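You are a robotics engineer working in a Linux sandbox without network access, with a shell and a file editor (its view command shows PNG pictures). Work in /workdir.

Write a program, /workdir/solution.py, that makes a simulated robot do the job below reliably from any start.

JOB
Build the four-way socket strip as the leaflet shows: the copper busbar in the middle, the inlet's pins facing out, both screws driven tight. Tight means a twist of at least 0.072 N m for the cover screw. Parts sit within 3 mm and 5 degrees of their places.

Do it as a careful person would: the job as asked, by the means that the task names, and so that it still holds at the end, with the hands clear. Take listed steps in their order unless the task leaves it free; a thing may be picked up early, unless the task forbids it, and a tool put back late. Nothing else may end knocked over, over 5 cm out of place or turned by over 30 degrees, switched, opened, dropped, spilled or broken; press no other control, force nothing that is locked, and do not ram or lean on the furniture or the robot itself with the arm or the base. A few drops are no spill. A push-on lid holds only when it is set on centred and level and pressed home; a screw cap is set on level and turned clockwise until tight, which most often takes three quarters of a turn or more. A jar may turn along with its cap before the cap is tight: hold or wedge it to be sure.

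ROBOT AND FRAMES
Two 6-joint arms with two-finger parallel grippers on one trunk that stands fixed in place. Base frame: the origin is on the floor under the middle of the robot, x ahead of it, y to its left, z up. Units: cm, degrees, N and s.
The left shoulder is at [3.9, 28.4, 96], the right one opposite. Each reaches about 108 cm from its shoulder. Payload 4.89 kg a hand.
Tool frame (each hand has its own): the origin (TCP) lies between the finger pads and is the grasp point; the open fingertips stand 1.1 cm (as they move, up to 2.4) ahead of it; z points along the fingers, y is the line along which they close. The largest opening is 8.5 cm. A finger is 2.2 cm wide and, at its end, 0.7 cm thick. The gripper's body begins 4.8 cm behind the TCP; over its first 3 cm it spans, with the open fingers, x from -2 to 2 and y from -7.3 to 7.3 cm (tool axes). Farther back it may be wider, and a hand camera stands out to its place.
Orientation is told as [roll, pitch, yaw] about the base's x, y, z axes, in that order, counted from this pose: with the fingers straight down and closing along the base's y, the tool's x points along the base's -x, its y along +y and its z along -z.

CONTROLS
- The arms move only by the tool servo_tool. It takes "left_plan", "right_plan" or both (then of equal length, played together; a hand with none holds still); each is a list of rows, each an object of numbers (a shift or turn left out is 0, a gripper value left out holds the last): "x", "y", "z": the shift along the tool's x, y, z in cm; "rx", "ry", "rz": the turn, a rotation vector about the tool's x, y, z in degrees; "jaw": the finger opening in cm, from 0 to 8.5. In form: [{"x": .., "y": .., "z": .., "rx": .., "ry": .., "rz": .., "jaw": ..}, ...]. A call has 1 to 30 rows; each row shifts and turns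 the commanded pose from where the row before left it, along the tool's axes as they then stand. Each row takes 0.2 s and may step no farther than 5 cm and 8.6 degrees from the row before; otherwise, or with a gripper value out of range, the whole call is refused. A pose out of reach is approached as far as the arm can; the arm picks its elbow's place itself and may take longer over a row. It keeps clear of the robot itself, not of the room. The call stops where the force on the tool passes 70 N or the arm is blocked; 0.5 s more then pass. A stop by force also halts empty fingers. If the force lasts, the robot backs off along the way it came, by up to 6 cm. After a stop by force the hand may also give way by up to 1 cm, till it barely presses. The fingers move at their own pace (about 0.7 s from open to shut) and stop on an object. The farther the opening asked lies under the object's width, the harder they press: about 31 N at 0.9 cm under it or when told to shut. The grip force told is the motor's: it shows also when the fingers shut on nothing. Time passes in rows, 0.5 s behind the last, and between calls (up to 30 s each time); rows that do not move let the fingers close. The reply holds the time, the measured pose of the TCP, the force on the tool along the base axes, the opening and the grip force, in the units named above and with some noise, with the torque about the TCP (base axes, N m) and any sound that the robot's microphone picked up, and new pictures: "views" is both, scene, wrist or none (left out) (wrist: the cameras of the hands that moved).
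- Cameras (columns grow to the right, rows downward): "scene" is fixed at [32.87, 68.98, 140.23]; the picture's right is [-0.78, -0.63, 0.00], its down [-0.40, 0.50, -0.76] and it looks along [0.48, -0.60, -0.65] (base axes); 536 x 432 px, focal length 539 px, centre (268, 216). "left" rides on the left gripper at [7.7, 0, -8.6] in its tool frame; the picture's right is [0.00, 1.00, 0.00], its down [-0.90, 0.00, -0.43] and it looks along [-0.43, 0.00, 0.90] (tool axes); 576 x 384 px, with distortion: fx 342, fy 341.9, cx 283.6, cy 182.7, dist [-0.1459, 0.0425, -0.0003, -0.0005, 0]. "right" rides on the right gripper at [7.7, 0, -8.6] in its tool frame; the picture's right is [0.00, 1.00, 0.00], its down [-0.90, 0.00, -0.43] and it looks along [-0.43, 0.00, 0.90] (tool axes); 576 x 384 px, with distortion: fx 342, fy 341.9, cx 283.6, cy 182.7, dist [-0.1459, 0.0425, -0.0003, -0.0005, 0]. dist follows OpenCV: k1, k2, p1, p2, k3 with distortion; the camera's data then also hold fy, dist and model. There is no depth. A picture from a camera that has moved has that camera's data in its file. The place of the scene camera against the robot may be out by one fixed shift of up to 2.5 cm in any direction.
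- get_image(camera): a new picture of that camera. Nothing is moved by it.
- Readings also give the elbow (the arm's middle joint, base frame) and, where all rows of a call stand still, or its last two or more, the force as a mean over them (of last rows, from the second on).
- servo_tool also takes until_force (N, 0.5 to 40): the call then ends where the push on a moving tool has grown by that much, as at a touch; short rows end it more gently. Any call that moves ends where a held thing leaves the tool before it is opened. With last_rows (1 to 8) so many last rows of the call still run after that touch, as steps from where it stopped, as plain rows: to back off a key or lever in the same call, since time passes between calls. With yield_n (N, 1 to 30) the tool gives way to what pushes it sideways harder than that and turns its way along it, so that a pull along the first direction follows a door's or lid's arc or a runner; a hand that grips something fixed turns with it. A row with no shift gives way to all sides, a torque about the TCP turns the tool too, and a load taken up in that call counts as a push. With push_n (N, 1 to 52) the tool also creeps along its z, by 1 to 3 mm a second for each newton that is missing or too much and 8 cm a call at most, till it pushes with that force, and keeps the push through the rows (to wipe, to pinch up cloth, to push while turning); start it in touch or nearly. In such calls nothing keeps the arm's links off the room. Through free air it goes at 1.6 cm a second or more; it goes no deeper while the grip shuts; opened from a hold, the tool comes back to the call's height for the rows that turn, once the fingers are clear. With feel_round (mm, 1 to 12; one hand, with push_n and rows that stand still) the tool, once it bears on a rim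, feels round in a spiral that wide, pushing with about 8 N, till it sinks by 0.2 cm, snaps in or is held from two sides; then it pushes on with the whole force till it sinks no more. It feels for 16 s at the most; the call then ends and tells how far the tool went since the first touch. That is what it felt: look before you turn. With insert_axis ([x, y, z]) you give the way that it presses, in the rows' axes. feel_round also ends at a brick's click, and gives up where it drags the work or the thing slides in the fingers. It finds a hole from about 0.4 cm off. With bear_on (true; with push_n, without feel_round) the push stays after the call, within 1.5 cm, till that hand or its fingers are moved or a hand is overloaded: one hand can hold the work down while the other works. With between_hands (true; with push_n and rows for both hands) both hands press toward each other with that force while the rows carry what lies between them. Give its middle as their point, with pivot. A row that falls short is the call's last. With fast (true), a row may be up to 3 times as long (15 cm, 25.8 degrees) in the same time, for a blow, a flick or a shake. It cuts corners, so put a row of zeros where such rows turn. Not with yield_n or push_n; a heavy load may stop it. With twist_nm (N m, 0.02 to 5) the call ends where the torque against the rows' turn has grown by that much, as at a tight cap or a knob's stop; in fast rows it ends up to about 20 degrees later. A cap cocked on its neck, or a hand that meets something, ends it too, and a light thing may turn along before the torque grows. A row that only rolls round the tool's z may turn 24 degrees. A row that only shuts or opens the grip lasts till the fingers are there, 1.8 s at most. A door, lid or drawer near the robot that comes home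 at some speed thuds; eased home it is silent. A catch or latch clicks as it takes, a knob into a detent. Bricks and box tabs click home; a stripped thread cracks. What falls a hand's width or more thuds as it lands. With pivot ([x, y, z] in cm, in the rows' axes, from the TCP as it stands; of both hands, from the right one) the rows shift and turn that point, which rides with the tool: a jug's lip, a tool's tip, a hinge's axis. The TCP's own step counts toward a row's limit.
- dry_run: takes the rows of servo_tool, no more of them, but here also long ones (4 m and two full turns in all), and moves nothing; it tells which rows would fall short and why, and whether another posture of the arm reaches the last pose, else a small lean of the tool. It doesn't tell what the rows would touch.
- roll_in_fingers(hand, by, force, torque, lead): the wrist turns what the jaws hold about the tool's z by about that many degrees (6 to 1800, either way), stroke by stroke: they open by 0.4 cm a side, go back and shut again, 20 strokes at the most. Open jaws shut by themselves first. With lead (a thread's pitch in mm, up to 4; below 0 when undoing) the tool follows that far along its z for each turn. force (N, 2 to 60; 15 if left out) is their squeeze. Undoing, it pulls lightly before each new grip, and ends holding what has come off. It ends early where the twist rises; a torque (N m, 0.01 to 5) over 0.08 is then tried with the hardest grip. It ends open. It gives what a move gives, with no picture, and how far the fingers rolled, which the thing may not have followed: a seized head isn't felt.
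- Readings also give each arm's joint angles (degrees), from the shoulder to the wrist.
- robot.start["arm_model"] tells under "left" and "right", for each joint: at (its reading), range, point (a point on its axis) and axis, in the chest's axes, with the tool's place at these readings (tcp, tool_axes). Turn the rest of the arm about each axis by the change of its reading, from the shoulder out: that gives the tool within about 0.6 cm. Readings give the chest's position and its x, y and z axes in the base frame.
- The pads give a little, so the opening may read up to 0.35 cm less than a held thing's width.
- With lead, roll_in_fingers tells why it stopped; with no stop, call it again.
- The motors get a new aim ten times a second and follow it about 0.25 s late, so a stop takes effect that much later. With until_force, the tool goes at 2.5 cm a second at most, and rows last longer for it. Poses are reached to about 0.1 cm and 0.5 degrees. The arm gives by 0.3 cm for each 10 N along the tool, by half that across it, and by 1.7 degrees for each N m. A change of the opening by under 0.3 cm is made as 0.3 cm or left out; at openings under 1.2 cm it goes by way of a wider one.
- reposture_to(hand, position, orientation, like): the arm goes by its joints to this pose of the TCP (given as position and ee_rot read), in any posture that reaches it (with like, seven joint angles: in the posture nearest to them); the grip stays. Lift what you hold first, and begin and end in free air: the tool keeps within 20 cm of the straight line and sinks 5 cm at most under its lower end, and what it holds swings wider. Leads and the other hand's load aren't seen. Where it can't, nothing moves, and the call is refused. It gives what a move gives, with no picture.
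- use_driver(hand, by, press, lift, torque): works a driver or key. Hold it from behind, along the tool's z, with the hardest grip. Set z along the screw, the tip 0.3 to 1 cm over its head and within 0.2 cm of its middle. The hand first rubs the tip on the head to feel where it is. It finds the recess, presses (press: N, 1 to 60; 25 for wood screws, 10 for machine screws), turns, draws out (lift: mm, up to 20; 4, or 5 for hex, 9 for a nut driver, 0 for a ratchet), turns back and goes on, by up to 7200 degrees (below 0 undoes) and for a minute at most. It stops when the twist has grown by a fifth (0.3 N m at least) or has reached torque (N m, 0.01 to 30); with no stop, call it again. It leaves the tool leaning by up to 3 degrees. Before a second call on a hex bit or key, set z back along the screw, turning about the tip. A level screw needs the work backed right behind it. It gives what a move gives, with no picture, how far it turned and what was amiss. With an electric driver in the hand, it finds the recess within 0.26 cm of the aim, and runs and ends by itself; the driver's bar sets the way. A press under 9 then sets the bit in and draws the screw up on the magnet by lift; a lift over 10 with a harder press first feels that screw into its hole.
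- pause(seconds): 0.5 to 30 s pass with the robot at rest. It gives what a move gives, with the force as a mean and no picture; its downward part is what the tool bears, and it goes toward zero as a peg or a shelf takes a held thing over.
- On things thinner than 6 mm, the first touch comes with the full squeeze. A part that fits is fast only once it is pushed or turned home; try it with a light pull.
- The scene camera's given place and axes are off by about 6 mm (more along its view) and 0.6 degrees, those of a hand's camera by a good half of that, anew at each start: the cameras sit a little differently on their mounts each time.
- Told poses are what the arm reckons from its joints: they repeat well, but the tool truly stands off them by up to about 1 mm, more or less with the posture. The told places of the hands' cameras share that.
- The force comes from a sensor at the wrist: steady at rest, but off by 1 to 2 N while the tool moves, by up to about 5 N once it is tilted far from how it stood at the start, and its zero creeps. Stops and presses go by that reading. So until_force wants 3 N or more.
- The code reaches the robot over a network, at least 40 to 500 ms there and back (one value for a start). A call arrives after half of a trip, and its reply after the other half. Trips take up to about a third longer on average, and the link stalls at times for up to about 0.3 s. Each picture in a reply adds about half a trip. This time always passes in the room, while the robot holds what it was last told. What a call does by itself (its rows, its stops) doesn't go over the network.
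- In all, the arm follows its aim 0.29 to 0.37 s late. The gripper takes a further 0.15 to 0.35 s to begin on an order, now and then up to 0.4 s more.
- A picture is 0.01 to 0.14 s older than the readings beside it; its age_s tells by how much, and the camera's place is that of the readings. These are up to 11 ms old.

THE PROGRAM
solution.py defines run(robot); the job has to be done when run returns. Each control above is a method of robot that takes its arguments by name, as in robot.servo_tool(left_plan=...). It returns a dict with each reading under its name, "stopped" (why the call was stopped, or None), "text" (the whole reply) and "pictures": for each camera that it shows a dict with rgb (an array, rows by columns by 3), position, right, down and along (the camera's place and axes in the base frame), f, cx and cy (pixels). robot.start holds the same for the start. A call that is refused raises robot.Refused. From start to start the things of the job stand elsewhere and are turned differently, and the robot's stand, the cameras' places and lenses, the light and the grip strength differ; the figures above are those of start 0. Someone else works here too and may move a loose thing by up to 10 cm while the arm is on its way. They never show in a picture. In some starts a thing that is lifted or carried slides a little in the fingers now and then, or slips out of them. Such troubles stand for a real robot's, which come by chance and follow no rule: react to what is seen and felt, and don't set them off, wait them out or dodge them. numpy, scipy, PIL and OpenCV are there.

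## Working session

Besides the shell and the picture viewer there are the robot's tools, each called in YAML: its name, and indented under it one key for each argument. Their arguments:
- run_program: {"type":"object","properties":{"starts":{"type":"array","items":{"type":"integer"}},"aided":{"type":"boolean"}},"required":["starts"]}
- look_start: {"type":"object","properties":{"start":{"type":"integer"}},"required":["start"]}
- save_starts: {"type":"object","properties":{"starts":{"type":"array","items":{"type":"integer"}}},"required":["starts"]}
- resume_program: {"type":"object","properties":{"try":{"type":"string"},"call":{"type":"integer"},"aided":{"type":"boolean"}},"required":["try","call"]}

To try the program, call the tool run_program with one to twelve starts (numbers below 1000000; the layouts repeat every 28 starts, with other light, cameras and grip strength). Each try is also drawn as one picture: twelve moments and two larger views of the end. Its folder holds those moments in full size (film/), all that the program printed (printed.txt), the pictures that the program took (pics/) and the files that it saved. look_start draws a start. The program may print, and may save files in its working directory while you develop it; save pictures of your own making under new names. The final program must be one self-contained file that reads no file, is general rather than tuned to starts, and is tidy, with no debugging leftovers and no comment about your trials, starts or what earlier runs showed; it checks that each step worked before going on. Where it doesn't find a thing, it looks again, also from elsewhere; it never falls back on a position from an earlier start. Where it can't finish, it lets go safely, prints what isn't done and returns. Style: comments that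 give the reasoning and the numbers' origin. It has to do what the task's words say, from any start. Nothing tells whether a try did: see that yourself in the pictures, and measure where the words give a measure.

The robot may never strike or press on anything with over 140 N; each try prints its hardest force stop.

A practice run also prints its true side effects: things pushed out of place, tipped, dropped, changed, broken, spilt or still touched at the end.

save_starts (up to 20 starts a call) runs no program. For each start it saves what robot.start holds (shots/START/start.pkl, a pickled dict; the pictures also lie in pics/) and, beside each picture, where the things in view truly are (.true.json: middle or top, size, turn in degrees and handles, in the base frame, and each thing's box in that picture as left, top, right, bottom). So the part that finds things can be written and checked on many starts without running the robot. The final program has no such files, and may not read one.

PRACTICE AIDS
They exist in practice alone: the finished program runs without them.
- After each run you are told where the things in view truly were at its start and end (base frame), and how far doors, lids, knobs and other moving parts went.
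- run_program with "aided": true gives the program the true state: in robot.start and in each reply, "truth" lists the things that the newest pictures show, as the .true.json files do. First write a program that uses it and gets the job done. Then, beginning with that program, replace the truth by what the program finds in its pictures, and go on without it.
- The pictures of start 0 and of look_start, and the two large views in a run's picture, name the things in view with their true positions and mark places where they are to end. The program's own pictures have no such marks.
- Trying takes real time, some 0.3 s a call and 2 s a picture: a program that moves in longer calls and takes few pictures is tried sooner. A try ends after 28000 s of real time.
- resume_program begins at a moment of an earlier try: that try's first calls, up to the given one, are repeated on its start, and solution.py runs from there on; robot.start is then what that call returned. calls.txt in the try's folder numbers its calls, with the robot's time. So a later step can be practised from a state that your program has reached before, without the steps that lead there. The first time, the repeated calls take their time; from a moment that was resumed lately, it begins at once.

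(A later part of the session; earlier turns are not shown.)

run_program:
  starts: [220,221,222,223,224,225,226,227,228,229,230,231]

```text
start 220: the program ran to its end; ended at 2363 s after 653 calls; force stops 0; side effects: none; picture: runs/077_start220/film.png
truly, at the start (base frame, cm): strip base middle [74.3, 1.5, 75.7], turned -85.0 degrees; brass busbar middle [65.3, 43.6, 74.8], turned 7.0 degrees; copper busbar middle [81.6, 4.6, 74.8], turned 90.0 degrees; brass busbar middle [68.8, 29.0, 75.2], turned -90.0 degrees; socket insert middle [80.8, 41.7, 75.1], turned 159.0 degrees; safety shutter middle [63.8, -39.8, 74.5], turned 52.0 degrees; socket insert middle [102.3, 26.9, 75.1], turned 109.0 degrees; safety shutter middle [60.4, -12.6, 74.5], turned -11.0 degrees; socket insert middle [62.0, 13.5, 75.1], turned -38.0 degrees; safety shutter middle [65.2, -21.8, 74.5], turned -51.0 degrees; socket insert middle [86.8, 23.5, 75.1], turned -32.0 degrees; safety shutter middle [70.1, -30.2, 74.5], turned -92.0 degrees; power inlet middle [96.3, -28.5, 75.2], turned -72.0 degrees; overload cutout middle [71.6, -17.6, 75.8], turned 165.0 degrees; surge block middle [62.8, -5.4, 75.1], turned -6.0 degrees; rocker unit middle [71.6, -35.9, 75.9], turned 139.0 degrees
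truly, at the end (base frame, cm): strip base middle [74.5, 1.3, 75.7], turned -84.0 degrees; safety shutter middle [75.2, -5.6, 76.9], turned 95.0 degrees; safety shutter middle [75.7, -10.0, 76.9], turned -85.0 degrees; rocker unit middle [73.7, 10.5, 76.3], turned 95.0 degrees; strip cover middle [74.5, 1.4, 76.2], turned -85.0 degrees; cover screw middle [75.9, -13.3, 76.9], turned 43.0 degrees
A screw is tight: it resists 0.13 N m after 6.2 turns.
A screw is tight: it resists 0.13 N m after 6.0 turns.
The strip is built, and the screwdriver is back in its block.

start 221: the program ran to its end; ended at 3155 s after 820 calls; force stops 0; side effects: none; picture: runs/077_start221/film.png
truly, at the start (base frame, cm): strip base middle [76.8, -6.2, 75.7], turned -90.0 degrees; brass busbar middle [61.4, 28.2, 74.8], turned -89.0 degrees; copper busbar middle [85.7, 13.7, 74.8], turned -9.0 degrees; brass busbar middle [68.8, 24.0, 75.2], turned -90.0 degrees; socket insert middle [77.9, 35.9, 75.1], turned 83.0 degrees; safety shutter middle [67.9, 1.7, 74.5], turned 168.0 degrees; socket insert middle [66.8, 9.4, 75.1], turned 111.0 degrees; safety shutter middle [69.4, -12.6, 74.5], turned -103.0 degrees; socket insert middle [97.4, 38.3, 75.1], turned 29.0 degrees; safety shutter middle [65.0, -25.7, 74.5], turned -6.0 degrees; socket insert middle [93.1, 19.2, 75.1], turned 179.0 degrees; safety shutter middle [67.7, -34.3, 74.5], turned -115.0 degrees; power inlet middle [71.1, -29.3, 75.2], turned 20.0 degrees; overload cutout middle [58.4, -23.7, 75.8], turned -146.0 degrees; surge block middle [78.6, -27.2, 75.1], turned -175.0 degrees; rocker unit middle [69.3, -18.4, 75.9], turned 124.0 degrees
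truly, at the end (base frame, cm): strip base middle [63.0, -4.0, 75.7], turned -91.0 degrees; socket insert middle [62.9, -10.9, 75.5], turned 89.0 degrees; safety shutter middle [63.0, -2.2, 76.9], turned 89.0 degrees; socket insert middle [63.0, -2.2, 75.5], turned 89.0 degrees; safety shutter middle [62.8, -10.9, 76.9], turned -91.0 degrees; socket insert middle [63.0, -6.6, 75.5], turned -91.0 degrees; safety shutter middle [62.7, -15.3, 76.9], turned -91.0 degrees; socket insert middle [62.8, -15.4, 75.5], turned 89.0 degrees; safety shutter middle [62.9, -6.5, 76.9], turned -91.0 degrees; power inlet middle [71.1, -29.3, 75.2], turned 20.0 degrees; overload cutout middle [62.0, 8.3, 76.2], turned -91.0 degrees; surge block middle [64.6, 8.3, 75.5], turned -91.0 degrees; rocker unit middle [71.8, -10.2, 75.1], turned 60.0 degrees; pilot lens middle [61.4, 2.3, 76.2], turned 55.0 degrees; strip cover middle [84.0, -12.1, 75.5], turned 60.0 degrees; cover screw middle [95.0, -28.4, 74.3], turned 157.0 degrees
Setback in fitting the inlet: the inlet is no longer where it was
Setback in fitting the inlet: the inlet is not in the jaws as it should be
Setback in fitting the inlet: the inlet is nowhere to be seen
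Setback in fitting the inlet: the inlet is nowhere to be seen
Setback in fitting the inlet: the inlet is nowhere to be seen
Giving up, since the inlet is nowhere to be seen. Not done: fitting the inlet, fitting the rocker, fitting the cover, setting a screw in, setting a screw in, closing the cover, driving a screw, driving a screw, putting the screwdriver back.

start 222: the program ran to its end; ended at 2099 s after 645 calls; force stops 0; side effects: none; picture: runs/077_start222/film.png
truly, at the start (base frame, cm): strip base middle [82.6, -6.9, 75.7], turned 87.0 degrees; brass busbar middle [63.3, 28.8, 74.8], turned 87.0 degrees; copper busbar middle [76.4, 22.3, 75.2], turned -87.0 degrees; brass busbar middle [89.0, 17.1, 74.8], turned 173.0 degrees; socket insert middle [89.2, 39.0, 75.1], turned -40.0 degrees; safety shutter middle [70.5, -21.3, 74.5], turned -67.0 degrees; socket insert middle [72.1, -8.0, 75.1], turned 22.0 degrees; safety shutter middle [78.8, -30.4, 74.5], turned -115.0 degrees; socket insert middle [68.7, 40.6, 75.1], turned -137.0 degrees; safety shutter middle [107.0, -30.9, 74.5], turned -67.0 degrees; socket insert middle [93.1, 26.8, 75.1], turned -2.0 degrees; safety shutter middle [65.6, -36.2, 74.5], turned -66.0 degrees; power inlet middle [72.9, -41.1, 75.2], turned -114.0 degrees; overload cutout middle [74.3, -54.0, 75.8], turned 178.0 degrees; surge block middle [66.2, 0.2, 75.1], turned 37.0 degrees; rocker unit middle [74.3, -15.0, 75.9], turned 92.0 degrees
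truly, at the end (base frame, cm): strip base middle [75.9, -10.2, 75.7], turned 87.0 degrees; brass busbar middle [77.5, -5.4, 75.2], turned 87.0 degrees; copper busbar middle [76.1, -5.4, 75.2], turned -92.0 degrees; brass busbar middle [74.7, -5.4, 75.2], turned 88.0 degrees; socket insert middle [76.0, -7.6, 75.5], turned -92.0 degrees; safety shutter middle [76.4, 1.1, 76.9], turned -93.0 degrees; socket insert middle [76.4, 1.2, 75.5], turned 87.0 degrees; safety shutter middle [76.2, -3.2, 76.9], turned -92.0 degrees; socket insert middle [76.2, -3.2, 75.5], turned -93.0 degrees; safety shutter middle [75.8, -12.0, 76.9], turned 88.0 degrees; socket insert middle [75.8, -12.0, 75.5], turned -93.0 degrees; safety shutter middle [76.0, -7.6, 76.9], turned -92.0 degrees; power inlet middle [75.2, -25.1, 75.6], turned 87.0 degrees; surge block middle [74.1, -22.3, 75.5], turned 87.0 degrees; rocker unit middle [75.5, -19.3, 76.3], turned 87.0 degrees; strip cover middle [75.9, -10.2, 76.2], turned 87.0 degrees
A screw is tight: it resists 0.13 N m after 6.0 turns.
A screw is tight: it resists 0.13 N m after 6.2 turns.
The strip is built, and the screwdriver is back in its block.

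start 223: the program ran to its end; ended at 2334 s after 685 calls; force stops 0; side effects: none; picture: runs/077_start223/film.png
truly, at the start (base frame, cm): strip base middle [77.3, -13.1, 75.7], turned 86.0 degrees; brass busbar middle [65.5, 22.3, 74.8], turned -99.0 degrees; copper busbar middle [78.4, 8.6, 74.8], turned -1.0 degrees; brass busbar middle [70.1, 5.9, 74.8], turned -1.0 degrees; socket insert middle [90.2, 20.7, 75.1], turned 136.0 degrees; safety shutter middle [105.6, -30.7, 74.5], turned -72.0 degrees; socket insert middle [69.6, -4.1, 75.1], turned 7.0 degrees; safety shutter middle [105.4, -38.8, 74.5], turned 179.0 degrees; socket insert middle [89.9, 32.0, 75.1], turned 129.0 degrees; safety shutter middle [70.4, -45.6, 74.5], turned -139.0 degrees; socket insert middle [93.3, 11.6, 75.1], turned -15.0 degrees; safety shutter middle [66.9, -32.5, 74.5], turned -73.0 degrees; power inlet middle [86.8, -46.4, 75.2], turned -140.0 degrees; overload cutout middle [69.1, -57.5, 75.8], turned -129.0 degrees; surge block middle [70.6, 1.6, 75.1], turned -173.0 degrees; rocker unit middle [64.8, -26.1, 75.9], turned -116.0 degrees
truly, at the end (base frame, cm): strip base middle [77.5, -13.1, 75.7], turned 86.0 degrees; brass busbar middle [79.2, -8.4, 75.2], turned -94.0 degrees; copper busbar middle [77.9, -8.3, 75.2], turned -94.0 degrees; brass busbar middle [76.4, -8.2, 75.2], turned -94.0 degrees; socket insert middle [78.3, -1.7, 75.5], turned 86.0 degrees; socket insert middle [77.7, -10.5, 75.5], turned 86.0 degrees; socket insert middle [77.4, -14.8, 75.5], turned 86.0 degrees; socket insert middle [78.0, -6.1, 75.5], turned -94.0 degrees; surge block middle [75.4, -25.1, 75.5], turned 86.0 degrees; rocker unit middle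 [76.9, -22.2, 76.3], turned -94.0 degrees; strip cover middle [77.5, -13.0, 76.2], turned 86.0 degrees; cover screw middle [78.5, 1.6, 76.9], turned 94.0 degrees
Setback in fitting the cover: the fingers met something on the way to the cover
A screw is tight: it resists 0.13 N m after 6.4 turns.
A screw is tight: it resists 0.13 N m after 6.0 turns.
The strip is built, and the screwdriver is back in its block.

start 224: the program ran to its end; ended at 2631 s after 734 calls; force stops 0; side effects: none; picture: runs/077_start224/film.png
truly, at the start (base frame, cm): strip base middle [76.9, 6.6, 75.7], turned -95.0 degrees; brass busbar middle [64.5, 37.6, 75.2], turned -92.0 degrees; copper busbar middle [85.8, 28.8, 74.8], turned 176.0 degrees; brass busbar middle [68.1, 37.6, 75.2], turned -92.0 degrees; socket insert middle [80.8, 46.0, 75.1], turned 136.0 degrees; safety shutter middle [67.9, -41.9, 74.5], turned -32.0 degrees; socket insert middle [84.9, 36.0, 75.1], turned 180.0 degrees; safety shutter middle [62.6, 7.9, 74.5], turned -84.0 degrees; socket insert middle [68.8, 16.4, 75.1], turned 10.0 degrees; safety shutter middle [105.0, -25.4, 74.5], turned -93.0 degrees; socket insert middle [94.5, 35.2, 75.1], turned -29.0 degrees; safety shutter middle [76.5, -22.0, 74.5], turned -64.0 degrees; power inlet middle [69.5, -35.9, 75.2], turned -32.0 degrees; overload cutout middle [81.6, -24.0, 75.8], turned 178.0 degrees; surge block middle [62.7, -6.9, 75.1], turned 127.0 degrees; rocker unit middle [61.2, -27.6, 75.9], turned -62.0 degrees
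truly, at the end (base frame, cm): strip base middle [67.9, -3.1, 75.7], turned -107.0 degrees; rocker unit middle [70.6, 5.6, 76.3], turned -107.0 degrees; strip cover middle [67.9, -3.1, 76.2], turned -107.0 degrees; cover screw middle [63.7, -17.2, 76.9], turned 38.0 degrees; bar holder middle [68.1, 37.6, 74.5], turned -92.0 degrees; cross screwdriver middle [79.0, -39.1, 81.9], turned 114.0 degrees
Setback in fitting the shutter: the shutter is not in the jaws as it should be
Setback in fitting the inlet: stopped in row 5 (right hand): the held thing left the tool; the commanded pose is now the measured one
A screw is tight: it resists 0.13 N m after 6.0 turns.
A screw is tight: it resists 0.13 N m after 6.7 turns.
The strip is built, and the screwdriver is back in its block.

start 225: the program ran to its end; ended at 2019 s after 642 calls; force stops 0; side effects: none; picture: runs/077_start225/film.png
truly, at the start (base frame, cm): strip base middle [75.6, -3.4, 75.7], turned -91.0 degrees; brass busbar middle [63.5, 27.5, 75.2], turned -86.0 degrees; copper busbar middle [96.5, 5.3, 74.8], turned 103.0 degrees; brass busbar middle [85.4, 25.5, 74.8], turned 139.0 degrees; socket insert middle [77.3, 41.8, 75.1], turned 110.0 degrees; safety shutter middle [62.5, -32.0, 74.5], turned -98.0 degrees; socket insert middle [62.7, -4.2, 75.1], turned -179.0 degrees; safety shutter middle [76.2, -36.2, 74.5], turned -176.0 degrees; socket insert middle [67.3, 12.8, 75.1], turned 14.0 degrees; safety shutter middle [72.7, -28.3, 74.5], turned -174.0 degrees; socket insert middle [87.5, 13.7, 75.1], turned 11.0 degrees; safety shutter middle [65.9, -37.0, 74.5], turned -64.0 degrees; power inlet middle [64.7, -17.9, 75.2], turned 13.0 degrees; overload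 cutout middle [68.0, -11.6, 75.8], turned -141.0 degrees; surge block middle [67.7, -2.4, 75.1], turned 92.0 degrees; rocker unit middle [93.6, -28.1, 75.9], turned 141.0 degrees
truly, at the end (base frame, cm): strip base middle [75.7, -3.5, 75.7], turned -91.0 degrees; brass busbar middle [74.2, -8.3, 75.2], turned -91.0 degrees; copper busbar middle [75.7, -8.3, 75.2], turned 89.0 degrees; brass busbar middle [77.0, -8.3, 75.2], turned 89.0 degrees; socket insert middle [75.8, -1.7, 75.5], turned 89.0 degrees; safety shutter middle [75.6, -10.5, 76.9], turned -91.0 degrees; socket insert middle [75.6, -10.5, 75.5], turned 89.0 degrees; safety shutter middle [75.8, -6.1, 76.9], turned -91.0 degrees; socket insert middle [75.7, -6.1, 75.5], turned 89.0 degrees; safety shutter middle [75.6, -14.9, 76.9], turned -91.0 degrees; socket insert middle [75.5, -14.9, 75.5], turned -91.0 degrees; safety shutter middle [75.8, -1.7, 76.9], turned -91.0 degrees; power inlet middle [76.1, 11.5, 75.6], turned -91.0 degrees; overload cutout middle [74.7, 8.7, 76.2], turned -92.0 degrees; surge block middle [77.4, 8.6, 75.5], turned 89.0 degrees; rocker unit middle [76.0, 5.6, 76.3], turned 89.0 degrees
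A screw is tight: it resists 0.13 N m after 6.1 turns.
A screw is tight: it resists 0.13 N m after 6.0 turns.
The strip is built, and the screwdriver is back in its block.

start 226: the program ran to its end; ended at 2283 s after 687 calls; force stops 0; side effects: none; picture: runs/077_start226/film.png
truly, at the start (base frame, cm): strip base middle [79.6, -9.8, 75.7], turned -89.0 degrees; brass busbar middle [64.2, 24.4, 74.8], turned 78.0 degrees; copper busbar middle [100.5, 10.6, 74.8], turned 93.0 degrees; brass busbar middle [73.8, 24.0, 75.2], turned -90.0 degrees; socket insert middle [85.3, 38.8, 75.1], turned 74.0 degrees; safety shutter middle [69.9, -9.5, 74.5], turned -141.0 degrees; socket insert middle [71.7, 41.0, 75.1], turned -94.0 degrees; safety shutter middle [67.5, -48.4, 74.5], turned 135.0 degrees; socket insert middle [81.8, 10.8, 75.1], turned 124.0 degrees; safety shutter middle [68.0, 3.9, 74.5], turned 72.0 degrees; socket insert middle [97.5, 25.6, 75.1], turned -25.0 degrees; safety shutter middle [82.0, -35.9, 74.5], turned -107.0 degrees; power inlet middle [69.6, -17.7, 75.2], turned -126.0 degrees; overload cutout middle [66.8, -32.3, 75.8], turned -111.0 degrees; surge block middle [65.8, -26.0, 75.1], turned 146.0 degrees; rocker unit middle [79.1, -41.1, 75.9], turned 89.0 degrees
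truly, at the end (base frame, cm): strip base middle [79.7, -10.1, 75.7], turned -89.0 degrees; safety shutter middle [79.7, -8.2, 76.9], turned 90.0 degrees; socket insert middle [79.7, -8.3, 75.5], turned -90.0 degrees; power inlet middle [79.6, 5.0, 75.6], turned -90.0 degrees; overload cutout middle [78.3, 2.1, 76.2], turned -90.0 degrees; surge block middle [80.9, 2.1, 75.5], turned 90.0 degrees; rocker unit middle [79.7, -0.9, 76.3], turned 90.0 degrees; pilot lens middle [78.0, -3.9, 76.2], turned -53.0 degrees; strip cover middle [79.7, -10.0, 76.2], turned -90.0 degrees; cover screw middle [79.7, -3.9, 76.9], turned -101.0 degrees
Setback in fitting the insert: the fingers met something on the way to the insert
A screw is tight: it resists 0.13 N m after 6.0 turns.
A screw is tight: it resists 0.13 N m after 6.0 turns.
The strip is built, and the screwdriver is back in its block.

start 227: the program ran to its end; ended at 2064 s after 661 calls; force stops 0; side effects: none; picture: runs/077_start227/film.png
truly, at the start (base frame, cm): strip base middle [76.9, -21.5, 75.7], turned -89.0 degrees; brass busbar middle [74.5, 12.0, 75.2], turned -71.0 degrees; copper busbar middle [81.3, 14.4, 75.2], turned -71.0 degrees; brass busbar middle [77.9, 13.2, 75.2], turned -71.0 degrees; socket insert middle [65.6, 2.1, 75.1], turned 160.0 degrees; safety shutter middle [67.6, -30.3, 74.5], turned 114.0 degrees; socket insert middle [91.7, 9.4, 75.1], turned 4.0 degrees; safety shutter middle [101.1, -36.5, 74.5], turned -52.0 degrees; socket insert middle [65.3, -6.1, 75.1], turned -17.0 degrees; safety shutter middle [66.8, -62.6, 74.5], turned -139.0 degrees; socket insert middle [64.2, 23.6, 75.1], turned 38.0 degrees; safety shutter middle [62.1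, -36.6, 74.5], turned -54.0 degrees; power inlet middle [60.7, -28.0, 75.2], turned -77.0 degrees; overload cutout middle [81.4, -41.0, 75.8], turned 29.0 degrees; surge block middle [69.6, -40.9, 75.1], turned 37.0 degrees; rocker unit middle [76.1, -46.0, 75.9], turned 10.0 degrees
truly, at the end (base frame, cm): strip base middle [77.2, -21.6, 75.7], turned -90.0 degrees; brass busbar middle [75.8, -26.4, 75.2], turned -90.0 degrees; copper busbar middle [77.2, -26.4, 75.2], turned -90.0 degrees; brass busbar middle [78.6, -26.4, 75.2], turned -90.0 degrees; socket insert middle [77.2, -19.8, 75.5], turned 90.0 degrees; safety shutter middle [77.3, -33.0, 76.9], turned 91.0 degrees; socket insert middle [77.2, -24.2, 75.5], turned -89.0 degrees; safety shutter middle [77.2, -24.2, 76.9], turned -89.0 degrees; safety shutter middle [77.1, -19.8, 76.9], turned -89.0 degrees; safety shutter middle [77.2, -28.6, 76.9], turned -90.0 degrees; power inlet middle [77.1, -6.6, 75.6], turned -90.0 degrees; overload cutout middle [75.8, -9.4, 76.2], turned 91.0 degrees; surge block middle [78.4, -9.4, 75.5], turned 90.0 degrees; rocker unit middle [77.1, -12.4, 76.3], turned 90.0 degrees; pilot lens middle [75.4, -15.4, 76.2], turned 99.0 degrees; strip cover middle [77.2, -21.6, 76.2], turned -90.0 degrees
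Setback in fitting the shutter: the shutter does not sit as it should
Setback in fitting the shutter: the shutter is not in the jaws as it should be
A screw is tight: it resists 0.13 N m after 6.4 turns.
A screw is tight: it resists 0.13 N m after 6.2 turns.
The strip is built, and the screwdriver is back in its block.

start 228: the program ran to its end; ended at 2728 s after 822 calls; force stops 1, the hardest at 222 N; side effects: none; picture: runs/077_start228/film.png
truly, at the start (base frame, cm): strip base middle [72.0, -17.7, 75.7], turned -91.0 degrees; brass busbar middle [59.0, 19.2, 74.8], turned 94.0 degrees; copper busbar middle [73.5, 12.9, 75.2], turned -89.0 degrees; brass busbar middle [69.9, 12.8, 75.2], turned -89.0 degrees; socket insert middle [83.6, 5.1, 75.1], turned 29.0 degrees; safety shutter middle [58.8, -17.6, 74.5], turned -25.0 degrees; socket insert middle [83.7, 16.3, 75.1], turned 0.0 degrees; safety shutter middle [64.3, -9.9, 74.5], turned 69.0 degrees; socket insert middle [68.3, 31.3, 75.1], turned -155.0 degrees; safety shutter middle [95.3, -41.7, 74.5], turned -58.0 degrees; socket insert middle [90.1, 17.6, 75.1], turned -88.0 degrees; safety shutter middle [62.9, -36.2, 74.5], turned -95.0 degrees; power inlet middle [64.4, -27.0, 75.2], turned 178.0 degrees; overload cutout middle [67.1, -39.6, 75.8], turned -146.0 degrees; surge block middle [77.5, -54.8, 75.1], turned 4.0 degrees; rocker unit middle [67.4, -50.8, 75.9], turned 101.0 degrees
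truly, at the end (base frame, cm): strip base middle [68.5, -17.6, 75.7], turned -75.0 degrees; socket insert middle [71.4, -28.6, 75.5], turned 105.0 degrees; safety shutter middle [71.4, -28.5, 76.9], turned -75.0 degrees; safety shutter middle [68.0, -15.9, 76.9], turned 104.0 degrees; socket insert middle [68.0, -15.9, 75.5], turned 105.0 degrees; safety shutter middle [69.1, -20.1, 76.9], turned -75.0 degrees; socket insert middle [69.1, -20.1, 75.5], turned -75.0 degrees; power inlet middle [62.8, -5.2, 75.9], turned 19.0 degrees; overload cutout middle [62.3, -7.9, 75.8], turned -71.0 degrees; surge block middle [65.3, -6.5, 75.8], turned 167.0 degrees; rocker unit middle [65.3, -9.0, 76.5], turned 105.0 degrees; pilot lens middle [65.7, -12.9, 76.0], turned 82.0 degrees; strip cover middle [63.0, -22.0, 77.5], turned -26.0 degrees; cover screw middle [70.8, -48.2, 74.3], turned -74.0 degrees; cover screw middle [57.2, -19.4, 76.9], turned -8.0 degrees
Setback in setting a screw in: the screw does not sit as it should
Setback in setting a screw in: stopped in row 1 (right hand): the force on the tool passed its limit at 222 N (the readings are from after the stop); the commanded pose is now the measured one
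Setback in setting a screw in: the base is no longer where it was
Setback in setting a screw in: the base is nowhere to be seen
Setback in setting a screw in: the base is nowhere to be seen
Setback in setting a screw in: the base is nowhere to be seen
Giving up, since the base is nowhere to be seen. Not done: setting a screw in, closing the cover, driving a screw, driving a screw, putting the screwdriver back.

start 229: the program ran to its end; ended at 2370 s after 664 calls; force stops 0; side effects: none; picture: runs/077_start229/film.png
truly, at the start (base frame, cm): strip base middle [70.7, -13.5, 75.7], turned -121.0 degrees; brass busbar middle [70.0, 19.7, 75.2], turned -90.0 degrees; copper busbar middle [88.9, 14.0, 74.8], turned 21.0 degrees; brass busbar middle [73.6, 19.7, 75.2], turned -90.0 degrees; socket insert middle [95.2, 36.8, 75.1], turned -140.0 degrees; safety shutter middle [77.6, -33.1, 74.5], turned 161.0 degrees; socket insert middle [84.7, 21.7, 75.1], turned 159.0 degrees; safety shutter middle [63.3, -33.2, 74.5], turned -76.0 degrees; socket insert middle [71.8, 44.6, 75.1], turned 151.0 degrees; safety shutter middle [64.1, -38.5, 74.5], turned 133.0 degrees; socket insert middle [99.6, 23.1, 75.1], turned -70.0 degrees; safety shutter middle [71.3, -32.1, 74.5], turned -91.0 degrees; power inlet middle [62.8, -43.8, 75.2], turned -3.0 degrees; overload cutout middle [72.8, -40.5, 75.8], turned -101.0 degrees; surge block middle [93.5, -13.5, 75.1], turned 68.0 degrees; rocker unit middle [75.5, -45.3, 75.9], turned 3.0 degrees
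truly, at the end (base frame, cm): strip base middle [70.3, -13.5, 75.7], turned -121.0 degrees; brass busbar middle [66.6, -16.8, 75.2], turned -121.0 degrees; copper busbar middle [67.8, -17.5, 75.2], turned 59.0 degrees; brass busbar middle [69.0, -18.3, 75.2], turned -121.0 degrees; socket insert middle [69.0, -15.7, 75.5], turned -121.0 degrees; safety shutter middle [64.4, -23.2, 76.9], turned -121.0 degrees; socket insert middle [66.7, -19.4, 75.5], turned 59.0 degrees; safety shutter middle [66.7, -19.4, 76.9], turned -121.0 degrees; socket insert middle [64.4, -23.2, 75.5], turned -121.0 degrees; safety shutter middle [71.2, -11.9, 76.9], turned -121.0 degrees; overload cutout middle [75.6, -2.4, 76.2], turned -121.0 degrees; rocker unit middle [75.1, -5.6, 76.3], turned -122.0 degrees; strip cover middle [70.3, -13.5, 76.2], turned -121.0 degrees; cover screw middle [73.5, -8.2, 76.9], turned -167.0 degrees
Setback in fitting the rocker: the rocker has shifted in the fingers
A screw is tight: it resists 0.13 N m after 6.0 turns.
A screw is tight: it resists 0.13 N m after 6.2 turns.
The strip is built, and the screwdriver is back in its block.

start 230: the program ran to its end; ended at 2333 s after 681 calls; force stops 0; side effects: none; picture: runs/077_start230/film.png
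truly, at the start (base frame, cm): strip base middle [81.4, -1.5, 75.7], turned -92.0 degrees; brass busbar middle [65.4, 24.2, 75.2], turned -80.0 degrees; copper busbar middle [91.7, 44.7, 74.8], turned 75.0 degrees; brass busbar middle [68.9, 24.8, 75.2], turned -80.0 degrees; socket insert middle [89.0, 20.2, 75.1], turned -159.0 degrees; safety shutter middle [70.8, -32.3, 74.5], turned 112.0 degrees; socket insert middle [83.7, 43.1, 75.1], turned -57.0 degrees; safety shutter middle [69.9, -20.4, 74.5], turned -89.0 degrees; socket insert middle [66.0, 8.1, 75.1], turned 61.0 degrees; safety shutter middle [73.9, 10.8, 74.5], turned 57.0 degrees; socket insert middle [92.4, 28.0, 75.1], turned -100.0 degrees; safety shutter middle [81.5, -21.9, 74.5], turned -78.0 degrees; power inlet middle [69.4, -37.5, 75.2], turned -18.0 degrees; overload cutout middle [87.7, -2.9, 75.8], turned 79.0 degrees; surge block middle [85.9, -22.2, 75.1], turned 39.0 degrees; rocker unit middle [70.5, -25.8, 75.9], turned -165.0 degrees
truly, at the end (base frame, cm): strip base middle [81.3, -1.6, 75.7], turned -92.0 degrees; safety shutter middle [81.3, 0.3, 76.9], turned 89.0 degrees; safety shutter middle [81.2, -4.2, 76.9], turned -91.0 degrees; power inlet middle [81.7, 13.4, 75.6], turned -92.0 degrees; overload cutout middle [80.3, 10.7, 76.2], turned 88.0 degrees; rocker unit middle [81.6, 7.6, 76.3], turned -92.0 degrees; pilot lens middle [79.7, 4.6, 76.2], turned -149.0 degrees; strip cover middle [81.3, -1.6, 76.2], turned -92.0 degrees; cover screw middle [81.5, 4.6, 76.9], turned -139.0 degrees
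Setback in fitting the shutter: the shutter is not in the jaws as it should be
A screw is tight: it resists 0.13 N m after 6.4 turns.
A screw is tight: it resists 0.13 N m after 6.1 turns.
The strip is built, and the screwdriver is back in its block.

start 231: the program ran to its end; ended at 2473 s after 748 calls; force stops 0; side effects: none; picture: runs/077_start231/film.png
truly, at the start (base frame, cm): strip base middle [77.2, -9.3, 75.7], turned -90.0 degrees; brass busbar middle [60.1, 17.8, 74.8], turned -107.0 degrees; copper busbar middle [64.6, -8.5, 74.8], turned -146.0 degrees; brass busbar middle [72.0, 18.1, 75.2], turned -86.0 degrees; socket insert middle [86.6, 32.9, 75.1], turned -9.0 degrees; safety shutter middle [71.6, -54.6, 74.5], turned -125.0 degrees; socket insert middle [82.4, 19.8, 75.1], turned -114.0 degrees; safety shutter middle [73.5, -46.6, 74.5], turned -99.0 degrees; socket insert middle [65.4, 0.2, 75.1], turned -101.0 degrees; safety shutter middle [71.9, -33.7, 74.5], turned 6.0 degrees; socket insert middle [86.5, 10.2, 75.1], turned 94.0 degrees; safety shutter middle [82.0, -41.1, 74.5], turned -102.0 degrees; power inlet middle [62.4, -31.6, 75.2], turned 77.0 degrees; overload cutout middle [72.7, -29.7, 75.8], turned 90.0 degrees; surge block middle [62.6, -16.2, 75.1], turned -70.0 degrees; rocker unit middle [95.0, -13.1, 75.9], turned -90.0 degrees
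truly, at the end (base frame, cm): strip base middle [77.3, -9.3, 75.7], turned -91.0 degrees; safety shutter middle [77.3, -7.5, 76.9], turned -91.0 degrees; socket insert middle [77.3, -7.6, 75.5], turned 89.0 degrees; power inlet middle [77.4, 5.7, 75.6], turned -91.0 degrees; overload cutout middle [76.1, 2.8, 76.2], turned 89.0 degrees; surge block middle [78.7, 2.8, 75.5], turned -91.0 degrees; rocker unit middle [77.4, -0.2, 76.3], turned -91.0 degrees; pilot lens middle [75.6, -3.1, 76.2], turned -57.0 degrees; strip cover middle [77.3, -9.3, 76.2], turned -91.0 degrees
Setback in fitting the brass busbar: stopped in row 6 (left hand): the held thing left the tool; the commanded pose is now the measured one
Setback in fitting the shutter: stopped in row 11 (right hand): the held thing left the tool; the commanded pose is now the measured one
Setback in fitting the shutter: the shutter is no longer where it was
A screw is tight: it resists 0.13 N m after 5.6 turns.
A screw is tight: it resists 0.13 N m after 5.5 turns.
The strip is built, and the screwdriver is back in its block.
```

```bash
cd /workdir; ls runs/077_start228/pics | grep png | tail -150 | tr '\n' ' '; echo; awk '{d=$2-p; p=$2; printf "%s:%.1f ", $1, d}' runs/077_start228/calls.txt | tr ' ' '\n' | sed -n '560,720p' | tr '\n' ' '
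```

```text
423_right.png 434_right.png 436_right.png 438_right.png 440_right.png 447_right.png 450_right.png 461_right.png 463_right.png 465_right.png 467_right.png 474_right.png 478_right.png 484_right.png 486_right.png 488_right.png 490_right.png 497_right.png 500_right.png 511_right.png 513_right.png 515_right.png 517_right.png 520_right.png 522_right.png 525_right.png 527_right.png 530_right.png 532_right.png 540_right.png 557_right.png 559_right.png 561_right.png 563_right.png 570_right.png 573_right.png 588_right.png 590_right.png 592_right.png 595_right.png 597_right.png 599_right.png 602_left.png 604_left.png 606_left.png 608_left.png 611_right.png 613_right.png 615_right.png 618_right.png 620_right.png 622_right.png 624_right.png 626_right.png 628_right.png 630_right.png 632_right.png 645_right.png 652_right.png 655_right.png 669_right.png 671_right.png 673_right.png 675_right.png 678_right.png 685_right.png 695_right.png 697_right.png 699_right.png 701_right.png 703_right.png 705_right.png 709_left.png 711_left.png 713_left.png 715_left.png 718_right.png 720_right.png 722_right.png 724_right.png 727_left.png 729_left.png 731_left.png 733_left.png 736_right.png 738_right.png 740_right.png 742_right.png 746_left.png 748_left.png 750_left.png 752_left.png 755_right.png 757_right.png 759_right.png 761_right.png 763_right.png 765_right.png 767_right.png 770_left.png 772_left.png 774_left.png 777_left.png 780_right.png 782_right.png 784_right.png 786_right.png 789_left.png 791_left.png 793_left.png 795_left.png 798_right.png 800_right.png 802_right.png 804_right.png 807_left.png 809_left.png 811_left.png 814_left.png 817_right.png 819_right.png 821_right.png 823_right.png 825_right.png 827_right.png 829_right.png 832_left.png 834_left.png 836_left.png 838_left.png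 841_right.png 843_right.png 845_right.png 847_right.png 851_left.png 853_left.png 855_left.png 857_left.png 860_right.png 862_right.png 864_right.png 866_right.png 869_left.png 871_left.png 873_left.png 875_left.png 878_right.png 880_right.png 882_right.png 884_right.png 
560:3.5 561:1.3 562:21.0 563:1.4 564:5.5 565:1.4 566:5.5 567:1.4 568:4.7 569:1.4 570:5.5 571:1.4 572:5.5 573:1.3 574:8.9 575:1.3 576:2.1 577:2.7 578:4.2 579:2.3 580:2.8 581:4.0 582:2.8 583:3.7 584:1.7 585:3.2 586:3.4 587:1.3 588:2.0 589:3.0 590:3.7 591:1.9 592:2.6 593:4.8 594:1.3 595:2.1 596:3.0 597:1.4 598:2.8 599:2.4 600:3.2 601:2.5 602:2.9 603:2.6 604:5.2 605:4.4 606:2.1 607:1.4 608:2.7 609:1.6 610:4.3 611:1.4 612:4.9 613:1.4 614:5.5 615:1.3 616:7.3 617:1.3 618:2.3 619:1.4 620:2.0 621:2.8 622:2.6 623:1.9 624:2.6 625:3.6 626:1.3 627:3.2 628:1.3 629:7.6 630:3.8 631:2.9 632:3.9 633:1.7 634:3.2 635:4.5 636:1.4 637:7.3 638:1.4 639:5.2 640:1.4 641:18.3 642:1.3 643:5.2 644:1.3 645:7.4 646:1.3 647:19.0 648:3.1 649:1.3 650:3.5 651:1.3 652:3.1 653:1.5 654:3.5 655:1.4 656:4.3 657:2.9 658:1.3 659:3.5 660:1.3 661:3.2 662:1.5 663:3.5 664:1.3 665:22.4 666:2.4 667:1.4 668:3.5 669:1.3 670:3.1 671:1.3 672:3.5 673:1.4 674:4.1 675:2.9 676:1.3 677:3.5 678:1.4 679:3.1 680:1.4 681:3.5 682:1.4 683:21.0 684:3.3 685:1.4 686:3.6 687:1.3 688:3.2 689:1.3 690:3.5 691:1.4 692:4.5 693:2.7 694:1.3 695:3.5 696:1.4 697:3.0 698:1.4 699:3.6 700:1.3 701:22.9 702:1.4 703:5.5 704:1.4 705:5.5 706:1.4 707:20.5 708:3.1 709:1.3 710:3.5 711:1.3 712:3.2 713:1.4 714:3.5 715:1.4 716:4.4 717:2.9 718:1.3 719:3.6 720:1.3 
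```

View /workdir/runs/077_start228/film.png

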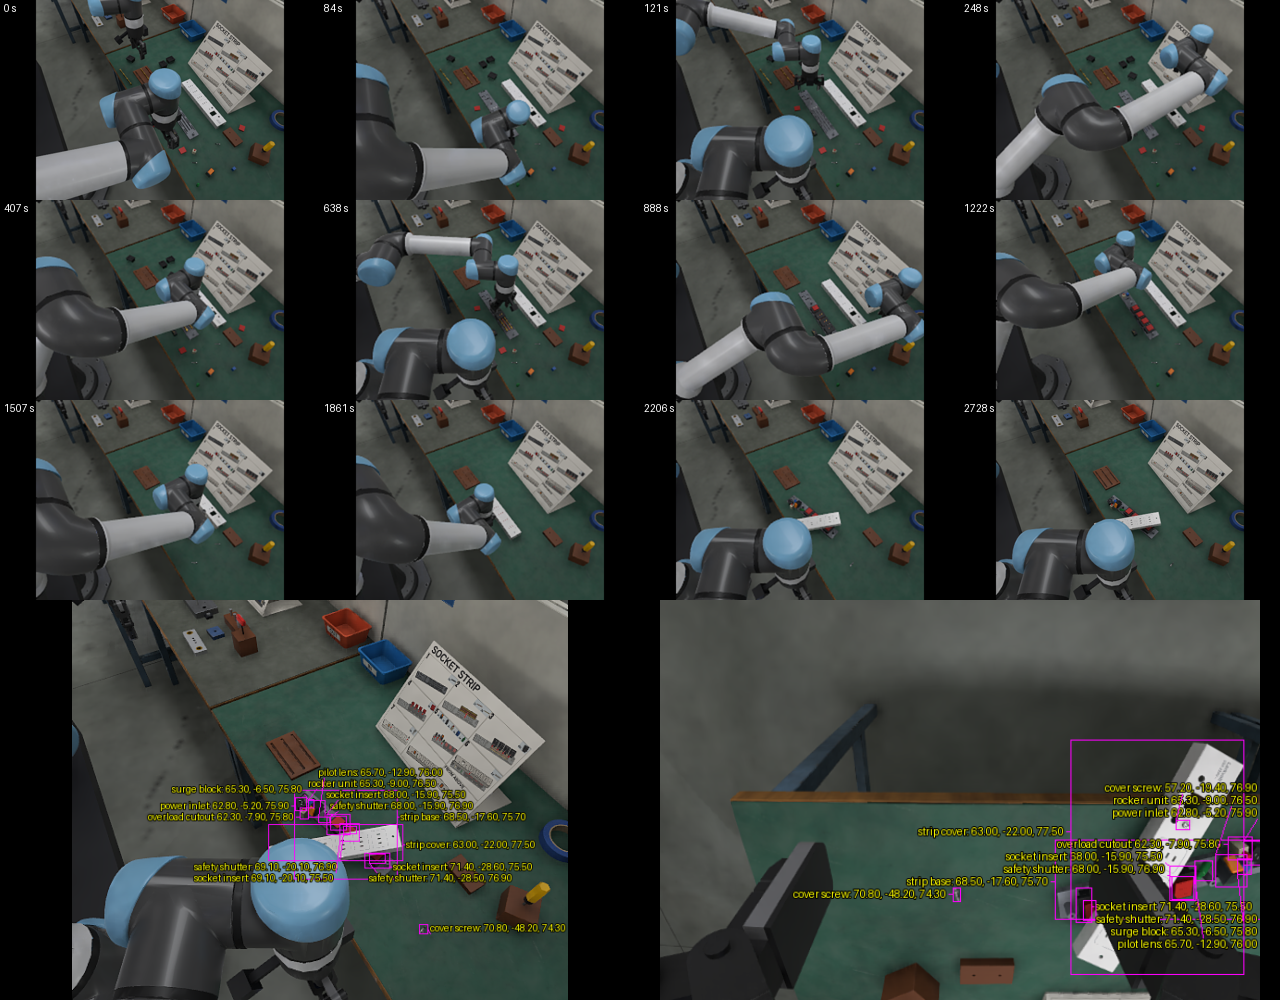

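```bash
cd /workdir && cmp solution.py tmp/final_v3.py && echo same && cat runs/077_start228/printed.txt | tail -40 && sed -n 585,645p runs/077_start228/calls.txt | cut -c1-260
```

```text
same
Setback in setting a screw in: the screw does not sit as it should
Setback in setting a screw in: stopped in row 1 (right hand): the force on the tool passed its limit at 222 N (the readings are from after the stop); the commanded pose is now the measured one
Setback in setting a screw in: the base is no longer where it was
Setback in setting a screw in: the base is nowhere to be seen
Setback in setting a screw in: the base is nowhere to be seen
Setback in setting a screw in: the base is nowhere to be seen
Giving up, since the base is nowhere to be seen. Not done: setting a screw in, closing the cover, driving a screw, driving a screw, putting the screwdriver back.
585 1866.2 s servo_tool
586 1869.6 s servo_tool
587 1870.9 s servo_tool
588 1872.9 s servo_tool
589 1875.9 s servo_tool
590 1879.6 s servo_tool
591 1881.5 s servo_tool
592 1884.1 s servo_tool
593 1888.9 s servo_tool
594 1890.2 s servo_tool
595 1892.3 s servo_tool
596 1895.3 s servo_tool
597 1896.7 s servo_tool
598 1899.5 s servo_tool
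599 1901.9 s servo_tool
600 1905.1 s servo_tool
601 1907.6 s servo_tool
602 1910.5 s servo_tool
603 1913.1 s servo_tool
604 1918.3 s servo_tool
605 1922.7 s servo_tool
606 1924.8 s servo_tool
607 1926.2 s servo_tool
608 1928.9 s servo_tool
609 1930.5 s servo_tool
610 1934.8 s servo_tool
611 1936.2 s servo_tool
612 1941.1 s servo_tool
613 1942.5 s servo_tool
614 1948.0 s servo_tool
615 1949.3 s servo_tool
616 1956.6 s servo_tool
617 1957.9 s servo_tool
618 1960.2 s servo_tool
619 1961.6 s servo_tool
620 1963.6 s servo_tool
621 1966.4 s servo_tool
622 1969.0 s servo_tool
623 1970.9 s servo_tool
624 1973.5 s servo_tool
625 1977.1 s servo_tool
626 1978.4 s servo_tool
627 1981.6 s servo_tool
628 1982.9 s servo_tool
629 1990.5 s servo_tool
630 1994.3 s servo_tool
631 1997.2 s servo_tool
632 2001.1 s servo_tool
633 2002.8 s servo_tool
634 2006.0 s servo_tool
635 2010.5 s servo_tool
636 2011.9 s servo_tool
637 2019.2 s servo_tool
638 2020.6 s servo_tool
639 2025.8 s servo_tool
640 2027.2 s servo_tool
641 2045.5 s servo_tool
642 2046.8 s servo_tool
643 2052.0 s servo_tool
644 2053.3 s servo_tool
645 2060.7 s servo_tool
```

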